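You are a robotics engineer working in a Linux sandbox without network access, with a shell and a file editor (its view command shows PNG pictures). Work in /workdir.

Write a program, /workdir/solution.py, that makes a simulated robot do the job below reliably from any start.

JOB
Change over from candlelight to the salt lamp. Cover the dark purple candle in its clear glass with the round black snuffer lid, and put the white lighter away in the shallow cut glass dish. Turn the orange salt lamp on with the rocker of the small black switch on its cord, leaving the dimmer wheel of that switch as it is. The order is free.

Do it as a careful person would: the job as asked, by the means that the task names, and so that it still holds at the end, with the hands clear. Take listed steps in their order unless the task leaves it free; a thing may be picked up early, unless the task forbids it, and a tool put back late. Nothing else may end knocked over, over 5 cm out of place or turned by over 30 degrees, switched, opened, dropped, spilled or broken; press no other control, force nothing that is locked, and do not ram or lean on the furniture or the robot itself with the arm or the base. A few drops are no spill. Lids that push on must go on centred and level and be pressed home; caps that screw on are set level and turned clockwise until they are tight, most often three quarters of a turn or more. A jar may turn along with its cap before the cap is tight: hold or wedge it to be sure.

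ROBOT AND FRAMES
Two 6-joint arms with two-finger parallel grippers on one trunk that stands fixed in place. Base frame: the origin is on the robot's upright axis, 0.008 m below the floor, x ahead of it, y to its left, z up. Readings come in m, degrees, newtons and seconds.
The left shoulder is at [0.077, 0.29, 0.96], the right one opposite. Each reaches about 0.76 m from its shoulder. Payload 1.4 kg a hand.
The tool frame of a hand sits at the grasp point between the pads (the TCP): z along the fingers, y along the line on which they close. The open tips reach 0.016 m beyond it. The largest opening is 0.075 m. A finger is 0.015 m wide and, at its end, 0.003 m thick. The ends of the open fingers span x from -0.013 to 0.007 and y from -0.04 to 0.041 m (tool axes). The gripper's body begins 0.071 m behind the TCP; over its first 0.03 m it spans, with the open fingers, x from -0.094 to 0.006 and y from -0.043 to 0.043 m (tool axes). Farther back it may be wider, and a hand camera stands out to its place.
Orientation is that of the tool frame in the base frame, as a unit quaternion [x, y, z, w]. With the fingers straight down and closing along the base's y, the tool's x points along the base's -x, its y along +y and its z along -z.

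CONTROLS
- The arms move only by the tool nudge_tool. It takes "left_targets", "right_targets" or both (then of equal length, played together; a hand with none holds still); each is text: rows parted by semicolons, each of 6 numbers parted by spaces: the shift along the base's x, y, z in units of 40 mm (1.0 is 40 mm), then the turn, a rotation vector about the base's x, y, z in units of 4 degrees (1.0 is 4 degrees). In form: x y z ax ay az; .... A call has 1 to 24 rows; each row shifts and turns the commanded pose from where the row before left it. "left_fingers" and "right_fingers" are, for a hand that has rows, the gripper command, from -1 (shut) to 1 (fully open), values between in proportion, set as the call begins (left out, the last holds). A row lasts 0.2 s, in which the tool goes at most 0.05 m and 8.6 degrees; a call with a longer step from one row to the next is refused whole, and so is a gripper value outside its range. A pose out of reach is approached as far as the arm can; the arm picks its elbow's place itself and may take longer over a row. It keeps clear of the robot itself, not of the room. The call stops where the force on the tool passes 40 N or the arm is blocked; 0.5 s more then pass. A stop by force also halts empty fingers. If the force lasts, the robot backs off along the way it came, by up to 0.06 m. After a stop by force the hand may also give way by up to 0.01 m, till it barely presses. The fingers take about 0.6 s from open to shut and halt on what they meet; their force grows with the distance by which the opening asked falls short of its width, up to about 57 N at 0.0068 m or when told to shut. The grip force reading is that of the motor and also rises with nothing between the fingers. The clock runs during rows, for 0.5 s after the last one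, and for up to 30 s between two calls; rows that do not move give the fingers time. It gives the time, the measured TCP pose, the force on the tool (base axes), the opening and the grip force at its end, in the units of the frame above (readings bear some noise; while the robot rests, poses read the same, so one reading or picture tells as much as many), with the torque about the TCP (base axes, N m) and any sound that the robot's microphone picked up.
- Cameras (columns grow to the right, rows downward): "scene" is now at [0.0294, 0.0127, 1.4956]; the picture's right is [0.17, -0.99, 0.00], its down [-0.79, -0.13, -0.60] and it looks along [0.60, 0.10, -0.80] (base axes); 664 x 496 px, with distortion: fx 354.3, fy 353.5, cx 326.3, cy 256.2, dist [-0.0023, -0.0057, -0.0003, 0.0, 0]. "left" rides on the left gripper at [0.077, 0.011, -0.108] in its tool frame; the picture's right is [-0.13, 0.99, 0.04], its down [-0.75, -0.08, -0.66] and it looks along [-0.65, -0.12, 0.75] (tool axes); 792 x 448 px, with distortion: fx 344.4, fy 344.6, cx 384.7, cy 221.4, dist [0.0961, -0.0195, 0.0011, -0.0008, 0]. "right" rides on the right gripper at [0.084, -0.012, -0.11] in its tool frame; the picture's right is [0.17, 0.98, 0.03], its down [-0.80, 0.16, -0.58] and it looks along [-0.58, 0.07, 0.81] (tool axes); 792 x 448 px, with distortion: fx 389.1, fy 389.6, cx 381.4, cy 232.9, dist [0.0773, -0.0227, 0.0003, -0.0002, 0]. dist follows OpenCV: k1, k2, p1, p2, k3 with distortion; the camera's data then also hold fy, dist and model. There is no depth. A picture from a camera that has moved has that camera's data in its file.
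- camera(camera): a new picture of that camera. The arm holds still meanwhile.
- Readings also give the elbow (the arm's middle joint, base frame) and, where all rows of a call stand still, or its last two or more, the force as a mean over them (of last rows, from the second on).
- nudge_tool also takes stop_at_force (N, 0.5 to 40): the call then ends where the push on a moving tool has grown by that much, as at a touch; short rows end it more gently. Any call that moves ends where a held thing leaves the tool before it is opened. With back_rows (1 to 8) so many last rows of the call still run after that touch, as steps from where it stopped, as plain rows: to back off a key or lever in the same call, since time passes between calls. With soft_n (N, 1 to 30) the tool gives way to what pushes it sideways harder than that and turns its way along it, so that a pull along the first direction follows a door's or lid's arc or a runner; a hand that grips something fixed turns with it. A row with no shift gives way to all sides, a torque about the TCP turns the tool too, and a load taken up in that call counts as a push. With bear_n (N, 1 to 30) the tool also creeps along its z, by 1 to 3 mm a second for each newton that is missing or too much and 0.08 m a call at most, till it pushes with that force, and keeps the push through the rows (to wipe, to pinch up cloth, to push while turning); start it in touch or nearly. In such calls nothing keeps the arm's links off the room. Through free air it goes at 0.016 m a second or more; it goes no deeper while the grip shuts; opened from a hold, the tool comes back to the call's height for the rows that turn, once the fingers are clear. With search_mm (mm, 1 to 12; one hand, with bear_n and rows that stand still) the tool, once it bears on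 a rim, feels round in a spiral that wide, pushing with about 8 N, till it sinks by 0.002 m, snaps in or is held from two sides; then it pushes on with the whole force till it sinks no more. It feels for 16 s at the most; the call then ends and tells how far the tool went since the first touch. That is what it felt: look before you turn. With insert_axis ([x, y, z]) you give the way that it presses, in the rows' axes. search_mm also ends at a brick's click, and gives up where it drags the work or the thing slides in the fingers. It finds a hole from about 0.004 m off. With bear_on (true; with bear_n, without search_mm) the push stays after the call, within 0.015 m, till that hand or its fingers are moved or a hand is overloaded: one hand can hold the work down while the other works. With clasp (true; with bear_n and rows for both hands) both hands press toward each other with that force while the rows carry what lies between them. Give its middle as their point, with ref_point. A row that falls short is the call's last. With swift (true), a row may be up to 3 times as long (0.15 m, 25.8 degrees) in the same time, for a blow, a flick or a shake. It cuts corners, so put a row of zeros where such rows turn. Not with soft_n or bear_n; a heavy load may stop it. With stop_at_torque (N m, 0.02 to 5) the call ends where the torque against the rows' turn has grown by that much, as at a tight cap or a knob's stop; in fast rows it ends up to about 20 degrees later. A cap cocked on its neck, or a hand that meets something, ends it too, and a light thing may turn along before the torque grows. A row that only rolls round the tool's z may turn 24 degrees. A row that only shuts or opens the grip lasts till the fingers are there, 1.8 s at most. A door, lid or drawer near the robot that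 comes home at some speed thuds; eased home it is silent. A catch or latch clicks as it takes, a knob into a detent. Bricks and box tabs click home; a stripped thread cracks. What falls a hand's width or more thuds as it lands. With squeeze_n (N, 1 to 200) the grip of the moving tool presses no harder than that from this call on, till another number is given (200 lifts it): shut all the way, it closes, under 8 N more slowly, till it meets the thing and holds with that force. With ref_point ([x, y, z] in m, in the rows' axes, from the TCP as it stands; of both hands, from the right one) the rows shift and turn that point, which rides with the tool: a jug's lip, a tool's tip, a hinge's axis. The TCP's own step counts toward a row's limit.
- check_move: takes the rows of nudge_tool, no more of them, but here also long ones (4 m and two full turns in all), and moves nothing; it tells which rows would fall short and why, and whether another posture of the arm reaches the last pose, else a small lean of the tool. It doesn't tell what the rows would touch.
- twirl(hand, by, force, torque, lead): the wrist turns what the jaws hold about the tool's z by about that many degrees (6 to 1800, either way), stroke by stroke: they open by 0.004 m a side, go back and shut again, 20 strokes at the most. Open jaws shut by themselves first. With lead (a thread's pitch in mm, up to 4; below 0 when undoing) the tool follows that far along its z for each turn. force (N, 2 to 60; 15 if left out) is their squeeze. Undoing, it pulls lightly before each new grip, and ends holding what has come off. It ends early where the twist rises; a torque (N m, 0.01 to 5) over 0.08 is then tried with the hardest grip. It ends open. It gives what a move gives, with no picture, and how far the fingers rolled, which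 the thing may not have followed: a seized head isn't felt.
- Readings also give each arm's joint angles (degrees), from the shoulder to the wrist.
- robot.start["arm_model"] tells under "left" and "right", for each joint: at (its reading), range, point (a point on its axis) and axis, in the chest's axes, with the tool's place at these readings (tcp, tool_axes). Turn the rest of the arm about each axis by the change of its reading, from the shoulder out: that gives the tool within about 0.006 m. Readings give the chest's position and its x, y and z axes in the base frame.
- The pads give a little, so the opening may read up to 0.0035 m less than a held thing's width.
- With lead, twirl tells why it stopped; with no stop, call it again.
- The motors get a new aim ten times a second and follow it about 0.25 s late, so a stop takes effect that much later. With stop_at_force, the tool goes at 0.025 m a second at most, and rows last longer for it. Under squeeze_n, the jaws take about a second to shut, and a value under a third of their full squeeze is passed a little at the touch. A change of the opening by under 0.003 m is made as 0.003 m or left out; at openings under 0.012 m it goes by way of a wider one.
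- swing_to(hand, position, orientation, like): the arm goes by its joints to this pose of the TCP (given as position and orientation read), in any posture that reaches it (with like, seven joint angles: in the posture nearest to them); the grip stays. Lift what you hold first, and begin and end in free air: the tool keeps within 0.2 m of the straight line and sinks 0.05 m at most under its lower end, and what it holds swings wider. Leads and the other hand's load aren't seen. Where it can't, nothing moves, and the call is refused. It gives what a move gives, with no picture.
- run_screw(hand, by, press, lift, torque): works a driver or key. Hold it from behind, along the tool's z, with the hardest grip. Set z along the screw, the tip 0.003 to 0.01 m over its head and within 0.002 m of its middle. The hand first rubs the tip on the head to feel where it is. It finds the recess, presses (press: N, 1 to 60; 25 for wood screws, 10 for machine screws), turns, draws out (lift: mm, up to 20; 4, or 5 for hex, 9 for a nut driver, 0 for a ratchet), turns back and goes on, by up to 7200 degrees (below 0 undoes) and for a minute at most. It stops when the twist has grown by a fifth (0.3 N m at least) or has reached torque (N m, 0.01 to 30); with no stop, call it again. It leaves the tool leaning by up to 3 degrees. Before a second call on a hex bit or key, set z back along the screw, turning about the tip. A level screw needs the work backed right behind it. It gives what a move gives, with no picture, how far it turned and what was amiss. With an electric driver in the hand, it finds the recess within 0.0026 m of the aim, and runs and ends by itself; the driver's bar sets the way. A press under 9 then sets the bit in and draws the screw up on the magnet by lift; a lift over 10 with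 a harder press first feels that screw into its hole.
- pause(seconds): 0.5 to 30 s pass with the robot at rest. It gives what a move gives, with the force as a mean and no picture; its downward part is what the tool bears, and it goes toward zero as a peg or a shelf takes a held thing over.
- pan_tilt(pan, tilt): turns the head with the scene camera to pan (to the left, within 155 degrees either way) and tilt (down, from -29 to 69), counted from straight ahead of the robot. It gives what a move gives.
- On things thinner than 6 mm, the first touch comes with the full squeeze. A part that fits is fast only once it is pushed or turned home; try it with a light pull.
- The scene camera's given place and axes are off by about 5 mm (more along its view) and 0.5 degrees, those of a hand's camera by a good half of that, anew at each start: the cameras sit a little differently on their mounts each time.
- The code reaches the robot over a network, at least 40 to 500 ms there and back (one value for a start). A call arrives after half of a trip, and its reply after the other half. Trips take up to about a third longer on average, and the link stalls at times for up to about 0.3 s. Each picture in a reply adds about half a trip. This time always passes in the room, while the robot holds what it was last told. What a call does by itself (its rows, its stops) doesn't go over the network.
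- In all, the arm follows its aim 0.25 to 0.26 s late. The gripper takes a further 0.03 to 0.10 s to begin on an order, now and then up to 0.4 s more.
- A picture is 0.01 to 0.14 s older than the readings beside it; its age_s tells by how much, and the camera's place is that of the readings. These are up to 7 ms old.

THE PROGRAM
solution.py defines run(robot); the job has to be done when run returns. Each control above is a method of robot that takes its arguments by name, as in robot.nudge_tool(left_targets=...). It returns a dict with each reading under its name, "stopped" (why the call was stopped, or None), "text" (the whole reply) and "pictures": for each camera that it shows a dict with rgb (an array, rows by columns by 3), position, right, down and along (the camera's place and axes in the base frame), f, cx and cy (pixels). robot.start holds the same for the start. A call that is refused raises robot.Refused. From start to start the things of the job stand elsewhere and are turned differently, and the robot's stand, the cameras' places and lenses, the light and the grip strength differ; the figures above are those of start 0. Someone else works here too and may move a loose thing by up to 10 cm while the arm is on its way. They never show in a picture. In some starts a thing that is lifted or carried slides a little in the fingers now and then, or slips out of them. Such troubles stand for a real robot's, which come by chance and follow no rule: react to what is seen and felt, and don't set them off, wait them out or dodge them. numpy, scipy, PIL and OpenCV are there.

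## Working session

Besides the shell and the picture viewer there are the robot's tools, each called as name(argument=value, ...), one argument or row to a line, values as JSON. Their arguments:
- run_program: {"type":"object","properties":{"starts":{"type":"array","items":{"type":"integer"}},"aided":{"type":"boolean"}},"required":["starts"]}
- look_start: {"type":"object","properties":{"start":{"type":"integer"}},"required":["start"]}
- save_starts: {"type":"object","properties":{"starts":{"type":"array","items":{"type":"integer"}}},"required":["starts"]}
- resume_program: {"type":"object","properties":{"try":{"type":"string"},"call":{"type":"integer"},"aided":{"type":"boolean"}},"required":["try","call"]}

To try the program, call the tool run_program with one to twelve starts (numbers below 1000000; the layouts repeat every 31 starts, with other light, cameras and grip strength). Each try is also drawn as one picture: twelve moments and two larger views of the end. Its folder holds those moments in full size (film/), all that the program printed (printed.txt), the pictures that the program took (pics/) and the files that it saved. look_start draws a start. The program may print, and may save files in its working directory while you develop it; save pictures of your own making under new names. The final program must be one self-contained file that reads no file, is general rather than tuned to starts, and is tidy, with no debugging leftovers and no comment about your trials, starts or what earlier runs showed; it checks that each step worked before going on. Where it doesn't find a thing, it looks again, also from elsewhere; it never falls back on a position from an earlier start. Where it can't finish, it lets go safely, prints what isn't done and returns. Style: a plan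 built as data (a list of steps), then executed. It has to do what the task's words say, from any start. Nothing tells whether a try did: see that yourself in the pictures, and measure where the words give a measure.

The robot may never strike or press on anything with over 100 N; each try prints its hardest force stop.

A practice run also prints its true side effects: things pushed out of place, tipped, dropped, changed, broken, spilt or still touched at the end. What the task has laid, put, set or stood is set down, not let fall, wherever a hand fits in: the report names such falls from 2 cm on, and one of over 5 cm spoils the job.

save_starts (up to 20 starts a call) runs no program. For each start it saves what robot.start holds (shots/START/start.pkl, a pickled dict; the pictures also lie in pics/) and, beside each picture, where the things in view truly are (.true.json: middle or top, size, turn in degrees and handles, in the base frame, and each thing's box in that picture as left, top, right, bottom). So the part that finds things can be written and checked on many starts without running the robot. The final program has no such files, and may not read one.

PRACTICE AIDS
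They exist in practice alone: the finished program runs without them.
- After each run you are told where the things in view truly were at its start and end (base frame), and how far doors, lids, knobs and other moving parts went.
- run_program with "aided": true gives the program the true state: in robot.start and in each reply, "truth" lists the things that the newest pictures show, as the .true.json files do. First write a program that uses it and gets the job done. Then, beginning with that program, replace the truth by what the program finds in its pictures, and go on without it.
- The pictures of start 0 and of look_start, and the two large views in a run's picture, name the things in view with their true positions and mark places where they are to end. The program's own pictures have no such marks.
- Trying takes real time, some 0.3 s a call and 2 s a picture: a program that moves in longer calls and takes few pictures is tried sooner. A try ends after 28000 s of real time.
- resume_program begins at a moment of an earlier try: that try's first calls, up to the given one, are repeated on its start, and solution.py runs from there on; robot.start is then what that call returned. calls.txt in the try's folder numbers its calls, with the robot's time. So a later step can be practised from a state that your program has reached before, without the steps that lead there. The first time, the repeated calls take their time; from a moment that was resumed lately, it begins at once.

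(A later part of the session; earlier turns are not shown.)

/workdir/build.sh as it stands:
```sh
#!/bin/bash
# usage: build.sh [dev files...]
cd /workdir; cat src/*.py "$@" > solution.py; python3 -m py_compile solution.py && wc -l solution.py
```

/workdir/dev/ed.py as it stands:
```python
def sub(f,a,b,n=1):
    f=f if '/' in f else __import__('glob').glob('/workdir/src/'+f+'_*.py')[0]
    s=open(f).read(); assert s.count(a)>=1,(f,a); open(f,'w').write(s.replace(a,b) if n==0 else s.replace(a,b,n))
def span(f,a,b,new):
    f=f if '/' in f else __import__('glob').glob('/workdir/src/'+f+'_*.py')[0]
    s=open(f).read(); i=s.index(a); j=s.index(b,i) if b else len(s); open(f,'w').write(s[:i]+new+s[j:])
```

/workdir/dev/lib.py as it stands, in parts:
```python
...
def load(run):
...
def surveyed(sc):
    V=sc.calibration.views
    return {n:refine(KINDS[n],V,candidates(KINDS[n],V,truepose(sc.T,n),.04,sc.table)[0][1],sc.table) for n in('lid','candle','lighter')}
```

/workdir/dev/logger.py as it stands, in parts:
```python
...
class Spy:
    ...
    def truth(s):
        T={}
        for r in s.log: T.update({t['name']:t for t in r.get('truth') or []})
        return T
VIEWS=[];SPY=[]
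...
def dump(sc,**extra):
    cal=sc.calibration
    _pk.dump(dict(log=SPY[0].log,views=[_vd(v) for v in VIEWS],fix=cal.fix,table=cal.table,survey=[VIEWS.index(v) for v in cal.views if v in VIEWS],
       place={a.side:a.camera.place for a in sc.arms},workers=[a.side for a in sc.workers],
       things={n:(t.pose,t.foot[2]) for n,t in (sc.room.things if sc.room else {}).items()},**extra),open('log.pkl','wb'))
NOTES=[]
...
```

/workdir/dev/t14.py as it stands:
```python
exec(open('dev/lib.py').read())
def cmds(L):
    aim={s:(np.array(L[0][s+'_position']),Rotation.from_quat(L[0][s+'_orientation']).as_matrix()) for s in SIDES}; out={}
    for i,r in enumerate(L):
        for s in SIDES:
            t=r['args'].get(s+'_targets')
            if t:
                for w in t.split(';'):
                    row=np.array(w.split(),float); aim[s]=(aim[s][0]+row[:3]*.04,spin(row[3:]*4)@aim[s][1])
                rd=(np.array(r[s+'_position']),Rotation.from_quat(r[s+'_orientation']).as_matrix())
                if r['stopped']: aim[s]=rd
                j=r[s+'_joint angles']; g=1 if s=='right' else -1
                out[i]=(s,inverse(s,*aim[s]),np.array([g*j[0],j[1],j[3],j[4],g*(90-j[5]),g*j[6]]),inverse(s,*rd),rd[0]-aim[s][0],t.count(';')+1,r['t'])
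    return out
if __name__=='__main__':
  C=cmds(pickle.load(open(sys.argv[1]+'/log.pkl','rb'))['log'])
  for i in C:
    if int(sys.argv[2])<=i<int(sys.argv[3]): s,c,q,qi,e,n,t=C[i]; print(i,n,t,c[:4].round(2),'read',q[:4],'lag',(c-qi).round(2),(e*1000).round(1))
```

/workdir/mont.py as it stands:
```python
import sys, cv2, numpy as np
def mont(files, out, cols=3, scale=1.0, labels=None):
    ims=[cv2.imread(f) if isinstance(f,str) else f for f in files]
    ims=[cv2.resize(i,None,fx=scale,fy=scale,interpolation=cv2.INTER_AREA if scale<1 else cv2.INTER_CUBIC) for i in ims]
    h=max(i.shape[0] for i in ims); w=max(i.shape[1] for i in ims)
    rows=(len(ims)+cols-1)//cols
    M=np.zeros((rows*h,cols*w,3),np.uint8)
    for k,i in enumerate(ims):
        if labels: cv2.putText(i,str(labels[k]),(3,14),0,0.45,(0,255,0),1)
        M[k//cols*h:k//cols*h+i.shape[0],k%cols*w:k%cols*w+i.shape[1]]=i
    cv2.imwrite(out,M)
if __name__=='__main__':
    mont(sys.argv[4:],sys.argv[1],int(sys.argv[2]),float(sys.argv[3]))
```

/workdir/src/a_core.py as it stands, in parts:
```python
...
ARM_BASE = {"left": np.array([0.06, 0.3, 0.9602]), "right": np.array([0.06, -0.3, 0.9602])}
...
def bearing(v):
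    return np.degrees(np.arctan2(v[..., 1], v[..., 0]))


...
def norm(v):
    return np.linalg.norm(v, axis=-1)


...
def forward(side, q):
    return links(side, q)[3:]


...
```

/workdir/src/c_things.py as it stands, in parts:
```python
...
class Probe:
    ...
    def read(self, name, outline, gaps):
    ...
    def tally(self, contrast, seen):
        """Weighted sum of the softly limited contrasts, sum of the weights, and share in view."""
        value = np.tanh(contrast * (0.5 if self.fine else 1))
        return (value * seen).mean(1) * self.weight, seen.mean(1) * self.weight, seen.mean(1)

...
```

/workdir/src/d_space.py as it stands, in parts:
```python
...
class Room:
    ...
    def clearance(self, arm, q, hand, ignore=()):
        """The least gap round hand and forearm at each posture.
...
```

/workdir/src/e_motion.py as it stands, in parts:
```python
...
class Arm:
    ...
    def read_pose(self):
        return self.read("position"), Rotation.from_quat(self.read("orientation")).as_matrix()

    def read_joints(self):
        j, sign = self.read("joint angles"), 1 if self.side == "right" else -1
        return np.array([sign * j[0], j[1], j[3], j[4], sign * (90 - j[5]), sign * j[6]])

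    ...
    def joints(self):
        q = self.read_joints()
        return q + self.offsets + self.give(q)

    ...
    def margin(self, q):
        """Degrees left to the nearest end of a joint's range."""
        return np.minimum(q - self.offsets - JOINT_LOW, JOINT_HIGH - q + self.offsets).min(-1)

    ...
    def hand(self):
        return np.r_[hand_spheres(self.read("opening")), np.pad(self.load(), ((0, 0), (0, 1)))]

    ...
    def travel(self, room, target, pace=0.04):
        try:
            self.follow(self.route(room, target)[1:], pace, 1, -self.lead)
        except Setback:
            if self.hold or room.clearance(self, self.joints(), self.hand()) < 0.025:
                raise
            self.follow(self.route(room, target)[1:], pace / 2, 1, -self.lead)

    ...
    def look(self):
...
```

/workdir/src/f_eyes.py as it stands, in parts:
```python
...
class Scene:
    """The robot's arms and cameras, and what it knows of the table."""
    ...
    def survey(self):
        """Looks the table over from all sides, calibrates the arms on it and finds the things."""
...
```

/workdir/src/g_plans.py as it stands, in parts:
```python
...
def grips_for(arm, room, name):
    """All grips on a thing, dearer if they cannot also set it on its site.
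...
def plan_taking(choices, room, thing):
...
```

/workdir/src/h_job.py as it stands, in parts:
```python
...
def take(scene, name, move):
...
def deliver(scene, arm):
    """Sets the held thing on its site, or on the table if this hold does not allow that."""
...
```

```bash
cd /workdir && cat dev/t22.py; echo ------; cat dev/t23.py; echo -----; cat dev/t24.py
```

```text
exec(open('dev/lib.py').read())
# cache matches of many views
run=sys.argv[1]; sc=load('runs/'+run); cal=sc.calibration; cen=np.mean([np.r_[sc.d['things'][n][0][:2],sc.table] for n in('lamp','candle','dish')],0)
PLAY_SPREAD=np.array([.4,.2,.2,.3,.3,.3]); cal.views=[]; ks=list(sc.d['survey']); rest=[k for k,v in enumerate(sc.V) if k>ks[-1] and v.camera!='scene']
ks+=[rest[i] for i in np.unique(np.linspace(0,len(rest)-1,36).astype(int))]
cal.add([sc.V[k] for k in ks],cen,.3,[(0.002,12,12,0.003),(0.002,10,8,0.002),(0.001,12,6,0.0008)])
for v in cal.views: v.rgb=v.free=v.light=None
pickle.dump((ks,[v.__dict__ for v in cal.views],cal.matches,cal.fix,cal.table,cal.support,sc.T['glass candle']['foot_top_z'][0],{s:(([0,0,TIP]-HandCamera(sc.log[0],s).place)@a.camera.axes,([0,0,TIP]-a.camera.place)@a.camera.axes) for s,a in zip(SIDES,sc.arms) if s in sc.d['workers']}),open('dev/m_'+run+'.pkl','wb')); print(run,len(cal.matches))
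------
exec(open('dev/lib.py').read())
exec(open('dev/t14.py').read().split('if __name')[0])
np.set_printoptions(precision=2,linewidth=220)
G=dict(sag=(slice(15,18),[.05,.05,.3]),gain=(slice(18,24),[1]*6),twist=(slice(24,33),[.5]*9),length=(slice(33,39),[.006]*6),back=(slice(39,40),[1]),sag5=(slice(40,42),[1,1]),quad=(slice(42,48),[1.5]*6),lag=(slice(48,54),[.3]*6),cube=(slice(54,60),[1.5]*6))
def torques(q):
    sl=np.radians(np.cumsum(q[1:4])-[90,104,90]); return np.cumsum((np.cos(sl)*[8.1,4.7,1.4])[::-1])[::-1]
def chain(side,q,f):
    t=f[24:33]; l=f[33:39]
    R=turn(0,t[0])@turn(1,t[1])@turn(2,q[0]); p=ARM_BASE[side]+R@[.02,l[5],0]
    R=R@turn(0,t[2])@turn(1,q[1]); p=p+R@[0,0,UPPER_ARM+l[0]]
    R=R@turn(0,t[3])@turn(2,t[4])@turn(1,q[2]-90); p=p+R@[.245+l[1],0,.06]
    R=R@turn(0,t[5])@turn(2,t[6])@turn(1,q[3]); p=p+R@[.074+l[2],0,l[3]]
    R=R@turn(0,t[7])@turn(2,q[4])@turn(1,90+t[8])@turn(2,q[5]); return p+R@[.044,l[4],.1663],R
def pose(self,fix,play):
    position, axes = self.given; position, axes = position + axes @ fix[MOUNT_SHIFT], axes @ spin(fix[MOUNT_TURN])
    if self.joints is None: return position,axes
    q=self.joints; tq=q+self.give+fix[OFFSETS]+play+fix[18:24]*(q-[0,45,60,40,0,0])/57; tq[1:4]+=torques(q)*fix[15:18]; tq[0]+=fix[39]*self.give[0]
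    u=(q-[0,45,60,40,0,0])/57; tq+=fix[42:48]*np.cos(2*u)/2+fix[54:60]*np.sin(2*u)/2+fix[48:54]*self.lag
    pit=np.radians(q[1:4].sum()-90); tq[4]+=fix[40]*np.sin(pit)*np.sin(np.radians(q[4])); tq[5]+=fix[41]*np.cos(pit)*np.sin(np.radians(q[5]))
    p0,R0=forward(self.camera,q); p1,R1=chain(self.camera,tq,fix); ch=R1@R0.T
    return p1+fix[SHIFT]+ch@(position-p0),ch@axes
View.pose=pose; H0,S0=HAND_SPREAD,SCENE_SPREAD; PLAY_SPREAD=np.array([.3,.15,.15,.3,.3,.3])
for run in sys.argv[2:]:
  ks,VD,M,fix,table,sup,tz,tips=pickle.load(open('dev/m_'+run+'.pkl','rb'))
  CM=cmds(pickle.load(open('runs/'+run+'/log.pkl','rb'))['log'])
  for d in VD:
    if d['joints'] is not None: c=CM[d['ncall']-1]; d['lag']=np.clip(c[1]-c[3],-2,2)/[.2,.7,1,.7,.3,.3]
  for use in sys.argv[1].split(','):
    HAND_SPREAD=np.r_[H0,np.zeros(45)]; SCENE_SPREAD=np.r_[S0,np.zeros(45)]; use=[u for u in use.split('+') if u in G]
    for u in use: HAND_SPREAD[G[u][0]]=G[u][1]
    cal=Calibration(table); cal.tips=tips; cal.matches=M; cal.fix={c:np.r_[f,np.zeros(45)] for c,f in fix.items()}
    for d in VD: v=View.__new__(View); v.__dict__.update(d); cal.views.append(v)
    cal.adjust(.0008); P=np.array([v.play for v,s in zip(cal.views,cal.support) if s>60 and v.joints is not None])
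    print(run[4:],'+'.join(use) or 'base','n',cal.support.sum(),'play',np.sqrt((P**2).mean(0)),'tab%.1f'%((cal.table-tz)*1000),*['%s sh%s '%(s[0],(cal.fix[s][SHIFT]*1000).round())+' '.join(str(cal.fix[s][G[u][0]]*(1000 if u=='length' else 1)) for u in use[-1:]) for s in SIDES],flush=True)
-----
exec(open('dev/lib.py').read())
exec(open('dev/t14.py').read().split('if __name')[0])
np.set_printoptions(precision=2,linewidth=220)
G=dict(sag=(slice(15,18),[.05,.05,.3]),gain=(slice(18,24),[1]*6),twist=(slice(24,33),[.5]*9),length=(slice(33,39),[.006]*6),back=(slice(39,40),[1]),sag5=(slice(40,42),[1,1]),quad=(slice(42,48),[1.5]*6),lag=(slice(48,54),[.3]*6),cube=(slice(54,60),[1.5]*6))
def torques(q):
    sl=np.radians(np.cumsum(q[1:4])-[90,104,90]); return np.cumsum((np.cos(sl)*[8.1,4.7,1.4])[::-1])[::-1]
def chain(side,q,f):
    t=f[24:33]; l=f[33:39]
    R=turn(0,t[0])@turn(1,t[1])@turn(2,q[0]); p=ARM_BASE[side]+R@[.02,l[5],0]
    R=R@turn(0,t[2])@turn(1,q[1]); p=p+R@[0,0,UPPER_ARM+l[0]]
    R=R@turn(0,t[3])@turn(2,t[4])@turn(1,q[2]-90); p=p+R@[.245+l[1],0,.06]
    R=R@turn(0,t[5])@turn(2,t[6])@turn(1,q[3]); p=p+R@[.074+l[2],0,l[3]]
    R=R@turn(0,t[7])@turn(2,q[4])@turn(1,90+t[8])@turn(2,q[5]); return p+R@[.044,l[4],.1663],R
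def pose(self,fix,play):
    position, axes = self.given; position, axes = position + axes @ fix[MOUNT_SHIFT], axes @ spin(fix[MOUNT_TURN])
    if self.joints is None: return position,axes
    q=self.joints; tq=q+self.give+fix[OFFSETS]+play+fix[18:24]*(q-[0,45,60,40,0,0])/57; tq[1:4]+=torques(q)*fix[15:18]; tq[0]+=fix[39]*self.give[0]
    u=(q-[0,45,60,40,0,0])/57; tq+=fix[42:48]*np.cos(2*u)/2+fix[54:60]*np.sin(2*u)/2+fix[48:54]*self.lag
    pit=np.radians(q[1:4].sum()-90); tq[4]+=fix[40]*np.sin(pit)*np.sin(np.radians(q[4])); tq[5]+=fix[41]*np.cos(pit)*np.sin(np.radians(q[5]))
    p0,R0=forward(self.camera,q); p1,R1=chain(self.camera,tq,fix); ch=R1@R0.T
    return p1+fix[SHIFT]+ch@(position-p0),ch@axes
View.pose=pose; H0,S0=HAND_SPREAD,SCENE_SPREAD; PLAY_SPREAD=np.array([.3,.15,.15,.3,.3,.3])

G.update(focal=(slice(60,61),[.02]),lens=(slice(61,65),[.01,.01,.02,.005]))
def ba(views,M,fix,table,tips,HS,SS,PS,iters=(3,2,1.5,1,1)):
    cams=list(fix); N=len(HS); one,two,r1,r2=map(np.array,zip(*M)); sp=np.r_[HS,HS,SS,.05,np.tile(PS,len(views))]
    now=np.concatenate([fix[c] for c in cams]+[[0]]+[v.play for v in views]); x=np.divide(now,sp,out=np.zeros(len(now)),where=sp>0)
    ci=np.array([cams.index(v.camera) for v in views]); noise=.0008+.001*((ci[one]==2)|(ci[two]==2))
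    def land(x):
        val=x*sp; F=val[:3*N].reshape(3,N); P=val[3*N+1:].reshape(-1,6); ps=[v.pose(F[c],p) for v,c,p in zip(views,ci,P)]; pos=np.array([p for p,_ in ps]); ax=np.array([a for _,a in ps]); out=[]
        for i,r in((one,r1),(two,r2)):
            f=F[ci[i],60:]; u=r[:,:2]/r[:,2:]; u=(u+f[:,1:3])*(1+f[:,:1]+f[:,3:4]*(u**2).sum(1,keepdims=True)+f[:,4:]*[1,-1])
            d=rotate(ax[i],np.c_[u,np.ones(len(u))]); sl=d[:,:2]/d[:,2:]; out+=[pos[i,:2]+sl*(table+val[3*N]-pos[i,2:]),sl]
        pr=[]
        for s,(g,seen) in tips.items():
            f=F[cams.index(s)]; u=seen[:2]/seen[2]; k=1+f[60]+f[63]*.08; pr.append(((g-f[MOUNT_SHIFT])@spin(f[MOUNT_TURN])-np.r_[(u+f[61:63])*k,1]*seen[2]/k)/[.0001,.0001,.0003])
        return out+[np.concatenate(pr)]
    for w in iters:
        a,sa,b,sb,pr=land(x); al=unit(sa-sb); fr=np.stack([al,al[:,::-1]*[1,-1]],1)/noise[:,None,None]; J=np.zeros((len(a),2,len(x))); JP=np.zeros((len(pr),len(x))); n=np.arange(len(a))
        for j in range(N+7):
            cols=np.arange(3)*N+j if j<N else np.array([3*N]*3) if j==N else 3*N+1+6*np.arange(len(views))+j-N-1
            if not sp[cols].any(): continue
            y=x.copy(); y[cols]+=1e-3; a2,_,b2,_,p2=land(y); cv=cols[ci] if j<=N else cols
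            J[n,:,cv[one]]+=(a2-a)/1e-3; J[n,:,cv[two]]-=(b2-b)/1e-3
            if j<N:
                for t,s in enumerate(tips): JP[3*t:3*t+3,cols[cams.index(s)]]=(p2-pr)[3*t:3*t+3]/1e-3
        m=rotate(fr,a-b); J=(fr@J).reshape(-1,len(x)); W=(.3/(1+(np.c_[norm(m),m[:,1]]/w)**2)**2).ravel()
        x=x-np.linalg.solve((J.T*W)@J+JP.T@JP+np.eye(len(x)),(J.T*W)@m.ravel()+JP.T@pr+x)
    val=x*sp; r2_=np.c_[norm(m),m[:,1]]**2
    return dict(zip(cams,val[:3*N].reshape(3,N))),table+val[3*N],val[3*N+1:].reshape(-1,6),(.3*r2_/(1+r2_)).sum(),(x**2).sum()
def setup(run,use):
    ks,VD,M,fix,table,sup,tz,tips=pickle.load(open('dev/m_'+run+'.pkl','rb')); V=[]
    for d in VD: v=View.__new__(View); v.__dict__.update(d); v.lag=0; V.append(v)
    HS=np.r_[H0,np.zeros(50)]; SS=np.r_[S0,np.zeros(50)]
    for u in use:
        HS[G[u][0]]=G[u][1]
        if u in('focal','lens'): SS[G[u][0]]=G[u][1]
    return ks,V,M[::3],{c:np.r_[f,np.zeros(50)] for c,f in fix.items()},table,sup,tz,tips,HS,SS
if __name__=='__main__':
 for run in sys.argv[2:]:
  for use in sys.argv[1].split(','):
    use=[u for u in use.split('+') if u in G]; ks,V,M,fix,table,sup,tz,tips,HS,SS=setup(run,use)
    F,t,P,c,pc=ba(V,M,fix,table,tips,HS,SS,PLAY_SPREAD); P=P[1:][sup[1:]>60]
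    print(run[9:],'+'.join(use) or 'base','cost %.0f+%.0f'%(c,pc),'play',np.sqrt((P**2).mean(0)),'tab%.1f'%((t-tz)*1000),*['%s sh%s '%(s[0],(F[s][SHIFT]*1000).round())+' '.join(str((F[s][G[u][0]]*(1000 if u in('length','focal','lens') else 1)).round(1)) for u in use if u in('length','focal','lens')) for s in SIDES],flush=True)
```

```bash
cd /workdir && python3 dev/brief.py '021_*'; ls runs | tail -12; cat dev/t19.py
```

```text
== 021_start0 L0 148 calls: 37 taking NONE | 37 push r c12.2 t61 | v16 lig [-2 -1 -4] | 61/v19 find lighter s0.91 h-0 e[-1 -2]{d118 z-5 t0} | 61 taking l c7.9 t43 | v20 lig [2 4 -5] | grip21.6 | 80 setting l c1 t33 | v21 dis [-1 -1 -1] | 97/v24 find lighter s0.87 h18 e[-0 1]{d15 z13 t10} | 98 lamp_glows False | 98 press r c4.7 t59 | v26 swi None | 117 lamp_glows True | 117 taking l c4.2 t36 | v28 lid [0 1 0] | grip15.6 | 129 setting l c3.3 t36 | v29 can [0 -1 1] | 146/v32 find lid s0.80 h76 e[1 0]{d3 z51 t0}
== 021_start17 L17 277 calls: 38 taking NONE | 38 push r c20.7 t61 | v16 lig None | 50/v19 find lighter s0.72 h0 e[-1 -2]{d170 z-5 t0} | 67/v22 find lighter s0.82 h0 e[1 -2]{d167 z-5 t0} | 67 taking NONE | 67 push r c21.2 t64 | v23 lig [-3 3 -4] | 86/v26 find lighter s0.61 h18 e[-92 93]{d166 z-5 t0} | 86 taking l c4.7 t33 | v27 lig None | 96/v30 find lighter None | 104/v34 find lighter s0.68 h0 e[-1 2]{d166 z-5 t0} | 111/v37 find lighter s0.81 h0 e[-1 3]{d166 z-5 t0} | 111 SETBACK the lighter is no longer where it was | 111 taking NONE | 111 push l c22.4 t58 | v38 lig [-1 -4 -1] | 131/v41 find lighter s0.62 h0 e[1 -1]{d163 z-5 t0} | 131 taking NONE | 131 push l c20.9 t52 | v42 lig [0 4 -2] | 149/v45 find lighter s0.64 h0 e[0 5]{d163 z-5 t0} | 149 taking NONE | 149 push l c20.6 t54 | v46 lig None | 158/v49 find lighter s0.70 h0 e[0 1]{d163 z-5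 t0} | 176/v52 find lighter s0.36 h22 e[-140 150]{d163 z-5 t0} | 176 taking l c5.3 t18 | v53 lig None | 185/v56 find lighter None | 194/v60 find lighter None | 201/v63 find lighter s0.58 h0 e[-265 336]{d163 z-5 t0} | 208/v66 find lighter s0.54 h18 e[-58 196]{d163 z-5 t0} | 208 SETBACK the lighter is no longer where it was | 208 taking NONE | 208 SETBACK the lighter is out of reach | 208 taking NONE | 208 SETBACK the lighter is out of reach | 208 taking NONE | 208 SETBACK the lighter is out of reach | 208 taking NONE | 208 SETBACK the lighter is out of reach | 208 taking NONE | 208 SETBACK the lighter is out of reach | 209 lamp_glows False | 209 press r c2.3 t42 | v68 swi [-2 3 -2] | 229 lamp_glows True | 229 taking l c4.2 t36 | v71 lid [-0 1 -1] | grip15.9 | 240 setting l c3.4 t35 | v72 can None | 248/v75 find candle s0.84 h0 e[0 1] | 275/v78 find lid s0.89 h76 e[1 -0]{d1 z51 t0}
== 021_start30 L30 251 calls: 37 taking NONE | 37 push l c17.6 t52 | v16 lig [-2 2 -4] | 60/v19 find lighter s0.57 h-0 e[-3 1]{d197 z-5 t0} | 60 taking NONE | 60 push l c17 t49 | v20 lig [-1 -2 -1] | 79/v23 find lighter s0.44 h-0 e[2 1]{d201 z-5 t0} | 79 taking NONE | 79 push r c16.4 t58 | v24 lig [-2 2 -3] | 100/v27 find lighter s0.73 h-0 e[-3 1]{d208 z-5 t0} | 100 taking NONE | 100 push r c14.6 t54 | v28 lig [-2 4 -2] | 119/v31 find lighter s0.54 h-0 e[-1 -1]{d209 z-5 t0} | 119 taking r c9.4 t52 | v32 lig None | 128/v35 find lighter s0.68 h-0 e[-1 2]{d209 z-5 t0} | grip21.8 | 139 setting r c0.2 t43 | v36 dis [-1 -2 -2] | 156/v39 find lighter s0.13 h-0 e[69 -107]{d24 z14 t12} | 156 taking r c4.1 t40 | v40 lig None | 165/v43 find lighter s0.87 h18 e[1 -3]{d24 z14 t12} | 165 SETBACK the lighter is no longer where it was | 165 taking l c0.6 t27 | v44 lig [-2 3 -2] | grip21.8 | 179 setting l c0 t18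 | v45 dis [0 -1 0] | 198/v48 find lighter s0.56 h18 e[4 -3]{d15 z13 t10} | 202 lamp_glows False | 202 press r c4.7 t59 | v51 swi None | 219 lamp_glows True | 219 taking l c5.3 t43 | v53 lid [-2 3 -3] | grip15.6 | 232 setting l c3.9 t42 | v54 can [0 1 -0] | 249/v57 find lid s0.80 h76 e[1 -1]{d1 z51 t0}
== 021_start4 L4 378 calls: 37 taking NONE | 37 push l c11.9 t61 | v16 lig None | 49/v19 find lighter s0.18 h22 e[-174 92]{d159 z-5 t0} | 49 SETBACK the lighter is no longer where it was | 49 taking l c0.9 t18 | v20 lig None | 59/v23 find lighter None | 66/v27 find lighter s0.49 h0 e[-142 267]{d159 z-5 t0} | 74/v30 find lighter s0.06 h22 e[-94 71]{d159 z-5 t0} | 74 SETBACK the lighter is no longer where it was | 74 taking l c1.2 t36 | v31 lig None | 83/v34 find lighter s0.03 h22 e[-44 165]{d159 z-5 t0} | 83 SETBACK the lighter is no longer where it was | 83 taking l c12.2 t27 | v35 lig None | 93/v38 find lighter None | 101/v42 find lighter None | 108/v45 find lighter None | 115/v48 find lighter s0.64 h0 e[-0 4]{d159 z-5 t0} | 122/v51 find lighter s0.53 h0 e[-1 -0]{d159 z-5 t0} | 122 SETBACK the lighter is no longer where it was | 122 taking NONE | 122 push l c11.5 t58 | v52 lig None | 134/v55 find lighter s0.75 h0 e[4 1]{d159 z-5 t0} | 134 SETBACK the lighter is no longer where it was | 134 taking NONE | 134 push l c11.6 t58 | v56 lig None | 144/v59 find lighter s0.70 h0 e[13 -0]{d159 z-5 t0} | 144 SETBACK the lighter is no longer where it was | 144 taking NONE | 144 push l c15.2 t61 | v60 lig [2 -1 1] | 165/v63 find lighter s0.83 h0 e[8 -0]{d138 z-5 t0} | 165 taking l c13.8 t53 | 165 push l c9.5 t54 | v64 lig [2 2 3] | 186/v67 find lighter s0.83 h0 e[-2 1]{d112 z-5 t0} | 186 taking l c5.6 t41 | v68 lig None | 195/v71 find lighter s0.89 h0 e[2 2]{d112 z-5 t0} | grip22.2 |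 205 setting l c0.7 t32 | v72 dis None | 213/v75 find dish s0.89 h0 e[-1 2] | 230/v78 find lighter s0.73 h18 e[-2 -1]{d12 z13 t11} | 231 lamp_glows False | 231 press r c2.7 t48 | v80 swi None | 250 lamp_glows False | 250 press r c2.8 t48 | v82 swi None | 266 lamp_glows False | 266 press r c2.7 t48 | v84 swi None | 288 lamp_glows True | 288 taking r c3.9 t27 | v86 lid [-2 -1 -2] | grip15.6 | 300 setting r c3.3 t27 | v87 can [-2 0 -1] | 317/v90 find lid None | 325/v94 find lid s0.80 h76 e[0 1]{d2 z51 t0} | 332/v97 find lid None | 339/v100 find lid None | 346/v103 find lid None | 353/v106 find lid None | 360/v109 find lid None | 367/v112 find lid None | 367 SETBACK the lid is nowhere in sight | 375/v115 find lid s0.83 h76 e[2 0]{d2 z51 t0}
== 021_start7 L7 138 calls: 21 taking l c0.1 t1 | v9 lig [1 0 0] | grip21.5 | 34 setting l c0 t12 | v10 dis [2 -0 0] | 52/v13 find lighter s0.95 h18 e[3 1]{d14 z13 t10} | 53 lamp_glows False | 53 press l c3.3 t46 | v15 swi [2 1 2] | 74 lamp_glows False | 74 press l c3.4 t46 | v18 swi None | 94 lamp_glows True | 94 taking l c3.6 t18 | v21 lid [1 0 1] | grip15.7 | 105 setting l c3.4 t19 | v22 can [4 1 2] | 121/v25 find lid None | 129/v29 find lid s0.86 h76 e[2 1]{d3 z51 t0} | 136/v32 find lid s0.88 h76 e[1 2]{d3 z51 t0}
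== 021_start9 L9 118 calls: 38 taking r c10.2 t51 | v16 lig [-0 0 -1] | grip22.1 | 51 setting r c1.8 t42 | v17 dis [0 2 2] | 68/v20 find lighter s0.94 h18 e[2 1]{d13 z14 t10} | 71 lamp_glows False | 71 press r c2.5 t34 | v23 swi [3 2 -0] | 87 lamp_glows True | 87 taking r c4 t32 | v26 lid [0 0 0] | grip16.0 | 98 setting r c3.2 t32 | v27 can [-0 2 0] | 116/v30 find lid s0.84 h76 e[2 1]{d0 z51 t0}
017_start20
018_start9
019_start9
020_start20
020_start9
021_start0
021_start17
021_start30
021_start4
021_start7
021_start9
x009_start42
exec(open('dev/ev.py').read().split("if __name__")[0])
for run,ks in(('021_start4',[5,7,12,14,16,17,18,19,36,37,38,52,56,60,64,68]),('021_start30',[16,20,21,22,23,24,32,33,34,35,37,38,39])):
  for k in ks:
    st=([c for c in C if c[0].endswith(run) and k in c[2]] or [c for c in C if c[0].endswith(run)][-1:])[0][3]
    sc=Scene.__new__(Scene); sc.things={m:Thing(m,*s) for m,s in st.items()}; v,=sc.unhidden('lighter',getv('runs/'+run,[k])); th=sc.things['lighter']; kind=KINDS['lighter']._replace(slope=th.slope)
    s=unit(th.foot-v.position); a=unit(np.cross(s,UP)); across=np.array([a,np.cross(a,s)]); g=np.stack(mesh(*[np.linspace(-.015,.015,61)]*2),1); o=g@across
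    r=rate(kind,[v],th.pose+o*[1,1,0],th.foot[2]+o[:,2],True); i=r.argmax(); p=(th.pose+o[i]*[1,1,0])[None]
    cues=np.array(kind.cues(Probe(v,kind,p,th.foot[2]+o[i,2],False)))
    print(run[9:],k,v.camera[0],v.joints.round().astype(int),(g[i]*1000).round(1),'%.2f'%r[i],(cues[:,0,0]/(cues[:,1,0]+1)).round(2))
```

```bash
cd /workdir && cat > dev/x7.py <<'E'
def run(robot):
    import traceback
    SPY.append(Spy(robot)); sc=Scene(SPY[0]); rec=[]
    try:
        sc.survey(); room=sc.room
        mv=plan_taking({a:grips_for(a,room,'lid') for a in sc.workers},room,sc.things['lid']); take(sc,'lid',mv); arm=mv.arm
        yaw=bearing(room.centre-ARM_BASE[arm.side]); rng=np.random.default_rng(1)
        q=rng.uniform([yaw-35,-20,26,-70,-50,-100],[yaw+35,100,125,85,50,100],(40000,6)); p,R=forward(arm.side,q)
        ok=(arm.margin(q)>1)&(p[:,2]<room.table+.35)&(p[:,2]>room.table+.06); q=q[ok][:4000]; q=q[room.clearance(arm,q,arm.hand())>.05]
        ch=[0]
        for _ in range(59): ch.append(norm((q[:,None]-q[ch])/[40,25,25,35,50,100]).min(1).argmax())
        q=list(q[ch])
        while q:
            k=int(np.argmin(norm(np.array(q)-arm.joints()))); t=q.pop(k)
            try: arm.travel(room,t)
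            except Setback: continue
            arm.look(); rec.append((len(SPY[0].log)-1,len(VIEWS)-1,arm.side,arm.read_joints(),arm.read_pose(),arm.slack,SPY[0].truth()['candle snuffer lid'],arm.hold))
        deliver(sc,arm)
    except Exception: traceback.print_exc()
    finally: dump(sc,notes=NOTES,rec=[r[:-1]+(tuple(r[-1]),) for r in rec]); print(len(SPY[0].log),'calls',len(rec))
E
./build.sh dev/logger.py dev/x7.py
```

```text
1842 solution.py
```

run_program(
  starts=[4,30],
  aided=true,
)

```text
start 4: the program ran to its end; ended at 13 s after 5 calls; force stops 0; side effects: none; picture: runs/022_start4/film.png
truly, at the start (base frame, m): candle snuffer lid middle [0.497, -0.033, 0.765], turned -131.0 degrees; glass candle middle [0.591, -0.116, 0.79], turned -129.0 degrees; lighter middle [0.698, -0.066, 0.758], turned -93.0 degrees; cut glass dish middle [0.592, 0.052, 0.763], turned -117.0 degrees; salt lamp switch middle [0.728, -0.252, 0.766], turned to -12.0 degrees (shut -12.0, open 12.0); lipstick cap middle [0.355, 0.082, 0.801], turned -82.0 degrees; lipstick middle [0.355, 0.082, 0.785], turned -82.0 degrees; lipstick cap middle [0.441, 0.129, 0.801], turned -159.0 degrees; lipstick middle [0.441, 0.129, 0.785], turned -159.0 degrees; lipstick cap middle [0.479, 0.092, 0.801], turned -148.0 degrees; lipstick middle [0.479, 0.092, 0.785], turned -148.0 degrees; palette lid middle [0.55, 0.22, 0.763], turned to -0.0 degrees (shut 0.0, open 135.0); eyeshadow palette middle [0.55, 0.22, 0.756], turned -65.0 degrees; dimmer dial middle [0.705, -0.231, 0.77], turned to 120.0 degrees (shut -120.0, open 120.0); eyeshadow pot lid middle [0.652, 0.2, 0.772], turned -118.0 degrees; cord switch middle [0.716, -0.241, 0.759], turned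 137.0 degrees
truly, at the end (base frame, m): candle snuffer lid middle [0.497, -0.033, 0.765], turned -131.0 degrees; glass candle middle [0.591, -0.116, 0.79], turned -129.0 degrees; lighter middle [0.698, -0.066, 0.758], turned -93.0 degrees; cut glass dish middle [0.592, 0.052, 0.763], turned -117.0 degrees
truly, parts that move: salt lamp switch turns from -12 (shut) to 12 (open) degrees: -12 at the start, -12 to -12 on the way, -12 at the end; palette lid turns from 0 (shut) to 135 (open) degrees: -0 at the start, -0 to -0 on the way, -0 at the end; dimmer dial turns from -120 (shut) to 120 (open) degrees: 120 at the start, 120 to 120 on the way, 120 at the end
Traceback (most recent call last):
  File "solution.py", line 1827, in run
    sc.survey(); room=sc.room
    ~~~~~~~~~^^
  File "solution.py", line 1205, in survey
    self.glance()
    ~~~~~~~~~~~^^
  File "solution.py", line 1173, in glance
    for score, candle in candidates(KINDS["candle"], [view], 0.5 * heading(pan), 0.5, self.table):
                         ~~~~~~~~~~^^^^^^^^^^^^^^^^^^^^^^^^^^^^^^^^^^^^^^^^^^^^^^^^^^^^^^^^^^^^^^
  File "solution.py", line 647, in candidates
    scores = rate(kind, views, poses.reshape(-1, 3), z).reshape(len(poses), -1)
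             ~~~~^^^^^^^^^^^^^^^^^^^^^^^^^^^^^^^^^^^^^^
  File "solution.py", line 596, in rate
    sums = sum(np.array(kind.cues(Probe(v, kind, poses, z, fine))) for v in views)
  File "solution.py", line 596, in <genexpr>
    sums = sum(np.array(kind.cues(Probe(v, kind, poses, z, fine))) for v in views)
                        ~~~~~~~~~^^^^^^^^^^^^^^^^^^^^^^^^^^^^^^^^
  File "solution.py", line 528, in candle_cues
    return [edge + rim * [[1], [0]] * (1 if probe.fine else 0.2),
                   ~~~~^~~~~~~~~~~~
TypeError: can't multiply sequence by non-int of type 'list'
6 calls 0

start 30: the program ran to its end; ended at 14 s after 5 calls; force stops 0; side effects: none; picture: runs/022_start30/film.png
truly, at the start (base frame, m): candle snuffer lid middle [0.668, 0.093, 0.779], turned 126.0 degrees; glass candle middle [0.595, -0.042, 0.804], turned -122.0 degrees; lighter middle [0.729, -0.016, 0.772], turned -24.0 degrees; cut glass dish middle [0.54, 0.029, 0.777], turned -136.0 degrees; salt lamp switch middle [0.784, -0.238, 0.78], turned to -12.0 degrees (shut -12.0, open 12.0); lipstick cap middle [0.466, 0.126, 0.815], turned -166.0 degrees; lipstick middle [0.466, 0.126, 0.799], turned -166.0 degrees; lipstick cap middle [0.533, 0.15, 0.815], turned -113.0 degrees; lipstick middle [0.533, 0.15, 0.799], turned -113.0 degrees; lipstick cap middle [0.591, 0.105, 0.815], turned -120.0 degrees; lipstick middle [0.591, 0.105, 0.799], turned -120.0 degrees; palette lid middle [0.599, 0.213, 0.777], turned to -0.0 degrees (shut 0.0, open 135.0); eyeshadow palette middle [0.599, 0.213, 0.77], turned -31.0 degrees; dimmer dial middle [0.763, -0.216, 0.784], turned to 120.0 degrees (shut -120.0, open 120.0); eyeshadow pot lid middle [0.71, 0.172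, 0.786], turned -177.0 degrees; eyeshadow pot middle [0.71, 0.172, 0.777], turned -177.0 degrees
truly, at the end (base frame, m): candle snuffer lid middle [0.668, 0.093, 0.779], turned 126.0 degrees; glass candle middle [0.595, -0.042, 0.804], turned -122.0 degrees; lighter middle [0.729, -0.016, 0.772], turned -24.0 degrees; cut glass dish middle [0.54, 0.029, 0.777], turned -136.0 degrees
truly, parts that move: salt lamp switch turns from -12 (shut) to 12 (open) degrees: -12 at the start, -12 to -12 on the way, -12 at the end; palette lid turns from 0 (shut) to 135 (open) degrees: -0 at the start, -0 to -0 on the way, -0 at the end; dimmer dial turns from -120 (shut) to 120 (open) degrees: 120 at the start, 120 to 120 on the way, 120 at the end
Traceback (most recent call last):
  File "solution.py", line 1827, in run
    sc.survey(); room=sc.room
    ~~~~~~~~~^^
  File "solution.py", line 1205, in survey
    self.glance()
    ~~~~~~~~~~~^^
  File "solution.py", line 1173, in glance
    for score, candle in candidates(KINDS["candle"], [view], 0.5 * heading(pan), 0.5, self.table):
                         ~~~~~~~~~~^^^^^^^^^^^^^^^^^^^^^^^^^^^^^^^^^^^^^^^^^^^^^^^^^^^^^^^^^^^^^^
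  File "solution.py", line 647, in candidates
    scores = rate(kind, views, poses.reshape(-1, 3), z).reshape(len(poses), -1)
             ~~~~^^^^^^^^^^^^^^^^^^^^^^^^^^^^^^^^^^^^^^
  File "solution.py", line 596, in rate
    sums = sum(np.array(kind.cues(Probe(v, kind, poses, z, fine))) for v in views)
  File "solution.py", line 596, in <genexpr>
    sums = sum(np.array(kind.cues(Probe(v, kind, poses, z, fine))) for v in views)
                        ~~~~~~~~~^^^^^^^^^^^^^^^^^^^^^^^^^^^^^^^^
  File "solution.py", line 528, in candle_cues
    return [edge + rim * [[1], [0]] * (1 if probe.fine else 0.2),
                   ~~~~^~~~~~~~~~~~
TypeError: can't multiply sequence by non-int of type 'list'
6 calls 0
```

```bash
cd /workdir && python3 - <<'E'
exec(open('/workdir/dev/ed.py').read())
sub('c','return (value * seen).mean(1) * self.weight, seen.mean(1) * self.weight, seen.mean(1)','return np.array([(value * seen).mean(1) * self.weight, seen.mean(1) * self.weight, seen.mean(1)])')
sub('c','rim * [[1], [0]] *','rim * [[1], [0], [0]] *')
E
python3 - <<'E'
exec(open('/workdir/dev/lib.py').read())
sc=load('runs/021_start4'); print(surveyed(sc))
E
./build.sh dev/logger.py dev/x7.py
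```

```text
{'lid': array([ 0.4868, -0.035 ,  0.    ]), 'candle': array([ 0.5818, -0.118 ,  0.    ]), 'lighter': array([  0.6868,  -0.0673, 265.    ])}
1842 solution.py
```

run_program(
  starts=[4,30],
  aided=true,
)

```text
start 4: the program ran to its end; ended at 106 s after 49 calls; force stops 0; side effects: candle lid is still touched; picture: runs/023_start4/film.png
truly, at the start (base frame, m): candle snuffer lid middle [0.497, -0.033, 0.765], turned -131.0 degrees; glass candle middle [0.591, -0.116, 0.79], turned -129.0 degrees; lighter middle [0.698, -0.066, 0.758], turned -93.0 degrees; cut glass dish middle [0.592, 0.052, 0.763], turned -117.0 degrees; salt lamp switch middle [0.728, -0.252, 0.766], turned to -12.0 degrees (shut -12.0, open 12.0); lipstick cap middle [0.355, 0.082, 0.801], turned -82.0 degrees; lipstick middle [0.355, 0.082, 0.785], turned -82.0 degrees; lipstick cap middle [0.441, 0.129, 0.801], turned -159.0 degrees; lipstick middle [0.441, 0.129, 0.785], turned -159.0 degrees; lipstick cap middle [0.479, 0.092, 0.801], turned -148.0 degrees; lipstick middle [0.479, 0.092, 0.785], turned -148.0 degrees; palette lid middle [0.55, 0.22, 0.763], turned to -0.0 degrees (shut 0.0, open 135.0); eyeshadow palette middle [0.55, 0.22, 0.756], turned -65.0 degrees; dimmer dial middle [0.705, -0.231, 0.77], turned to 120.0 degrees (shut -120.0, open 120.0); eyeshadow pot lid middle [0.652, 0.2, 0.772], turned -118.0 degrees; cord switch middle [0.716, -0.241, 0.759], turned 137.0 degrees
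truly, at the end (base frame, m): candle snuffer lid middle [0.491, -0.037, 0.803], turned -131.0 degrees; glass candle middle [0.591, -0.116, 0.79], turned -129.0 degrees; lighter middle [0.698, -0.066, 0.758], turned -93.0 degrees; cut glass dish middle [0.592, 0.052, 0.763], turned -117.0 degrees; salt lamp switch middle [0.728, -0.252, 0.766], turned to -12.0 degrees (shut -12.0, open 12.0); lipstick cap middle [0.479, 0.092, 0.801], turned -148.0 degrees; lipstick middle [0.479, 0.092, 0.785], turned -148.0 degrees; lipstick cap middle [0.441, 0.129, 0.801], turned -159.0 degrees; lipstick cap middle [0.355, 0.082, 0.801], turned -82.0 degrees; lipstick middle [0.441, 0.129, 0.785], turned -159.0 degrees; lipstick middle [0.355, 0.082, 0.785], turned -82.0 degrees; lighter button middle [0.69, -0.103, 0.758], slid to -0.0 (shut 0.0, open 0.004); makeup sponge middle [0.695, 0.078, 0.771]; nail polish cap middle [0.688, 0.138, 0.789], turned -146.0 degrees; palette lid middle [0.55, 0.22, 0.763], turned to -0.0 degrees (shut 0.0, open 135.0); eyeshadow palette middle [0.55, 0.22, 0.756], turned -65.0 degrees
truly, parts that move: salt lamp switch turns from -12 (shut) to 12 (open) degrees: -12 at the start, -12 to -12 on the way, -12 at the end; palette lid turns from 0 (shut) to 135 (open) degrees: -0 at the start, -0 to -0 on the way, -0 at the end; dimmer dial turns from -120 (shut) to 120 (open) degrees: 120 at the start, 120 to 120 on the way, 120 at the end; lighter button slides from 0 (shut) to 4 (open) mm: -0 at the start, -0 to -0 on the way, -0 at the end
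Traceback (most recent call last):
  File "solution.py", line 1833, in run
    for _ in range(59): ch.append(norm((q[:,None]-q[ch])/[40,25,25,35,50,100]).min(1).argmax())
                                                  ~^^^^
IndexError: index 0 is out of bounds for axis 0 with size 0
50 calls 0

start 30: the program ran to its end; ended at 148 s after 62 calls; force stops 0; side effects: candle lid is still touched; picture: runs/023_start30/film.png
truly, at the start (base frame, m): candle snuffer lid middle [0.668, 0.093, 0.779], turned 126.0 degrees; glass candle middle [0.595, -0.042, 0.804], turned -122.0 degrees; lighter middle [0.729, -0.016, 0.772], turned -24.0 degrees; cut glass dish middle [0.54, 0.029, 0.777], turned -136.0 degrees; salt lamp switch middle [0.784, -0.238, 0.78], turned to -12.0 degrees (shut -12.0, open 12.0); lipstick cap middle [0.466, 0.126, 0.815], turned -166.0 degrees; lipstick middle [0.466, 0.126, 0.799], turned -166.0 degrees; lipstick cap middle [0.533, 0.15, 0.815], turned -113.0 degrees; lipstick middle [0.533, 0.15, 0.799], turned -113.0 degrees; lipstick cap middle [0.591, 0.105, 0.815], turned -120.0 degrees; lipstick middle [0.591, 0.105, 0.799], turned -120.0 degrees; palette lid middle [0.599, 0.213, 0.777], turned to -0.0 degrees (shut 0.0, open 135.0); eyeshadow palette middle [0.599, 0.213, 0.77], turned -31.0 degrees; dimmer dial middle [0.763, -0.216, 0.784], turned to 120.0 degrees (shut -120.0, open 120.0); eyeshadow pot lid middle [0.71, 0.172, 0.786], turned -177.0 degrees; eyeshadow pot middle [0.71, 0.172, 0.777], turned -177.0 degrees
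truly, at the end (base frame, m): candle snuffer lid middle [0.669, 0.093, 0.82], turned 126.0 degrees; glass candle middle [0.595, -0.042, 0.804], turned -122.0 degrees; lighter middle [0.729, -0.016, 0.772], turned -24.0 degrees; cut glass dish middle [0.54, 0.029, 0.777], turned -136.0 degrees; salt lamp switch middle [0.784, -0.238, 0.78], turned to -12.0 degrees (shut -12.0, open 12.0); lipstick cap middle [0.591, 0.105, 0.815], turned -120.0 degrees; lipstick middle [0.591, 0.105, 0.799], turned -120.0 degrees; eyeshadow pot lid middle [0.71, 0.172, 0.786], turned -177.0 degrees; eyeshadow pot middle [0.71, 0.172, 0.777], turned -177.0 degrees; makeup sponge middle [0.774, 0.093, 0.785]; nail polish cap middle [0.771, 0.153, 0.803], turned -150.0 degrees; lipstick cap middle [0.533, 0.15, 0.815], turned -113.0 degrees; nail polish bottle middle [0.771, 0.153, 0.784], turned -150.0 degrees; lipstick middle [0.533, 0.15, 0.799], turned -113.0 degrees; palette lid middle [0.599, 0.213, 0.777], turned to -0.0 degrees (shut 0.0, open 135.0); eyeshadow palette middle [0.599, 0.213, 0.77], turned -31.0 degrees
truly, parts that move: salt lamp switch turns from -12 (shut) to 12 (open) degrees: -12 at the start, -12 to -12 on the way, -12 at the end; palette lid turns from 0 (shut) to 135 (open) degrees: -0 at the start, -0 to -0 on the way, -0 at the end; dimmer dial turns from -120 (shut) to 120 (open) degrees: 120 at the start, 120 to 120 on the way, 120 at the end; lighter button slides from 0 (shut) to 4 (open) mm: -0 at the start, -0 to -0 on the way, -0 at the end
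Traceback (most recent call last):
  File "solution.py", line 1833, in run
    for _ in range(59): ch.append(norm((q[:,None]-q[ch])/[40,25,25,35,50,100]).min(1).argmax())
                                                  ~^^^^
IndexError: index 0 is out of bounds for axis 0 with size 0
63 calls 0
```

```bash
cd /workdir && sed -i 's/arm.hand())>.05\]/arm.hand())>.04]/' dev/x7.py && ./build.sh dev/logger.py dev/x7.py
```

```text
1842 solution.py
```

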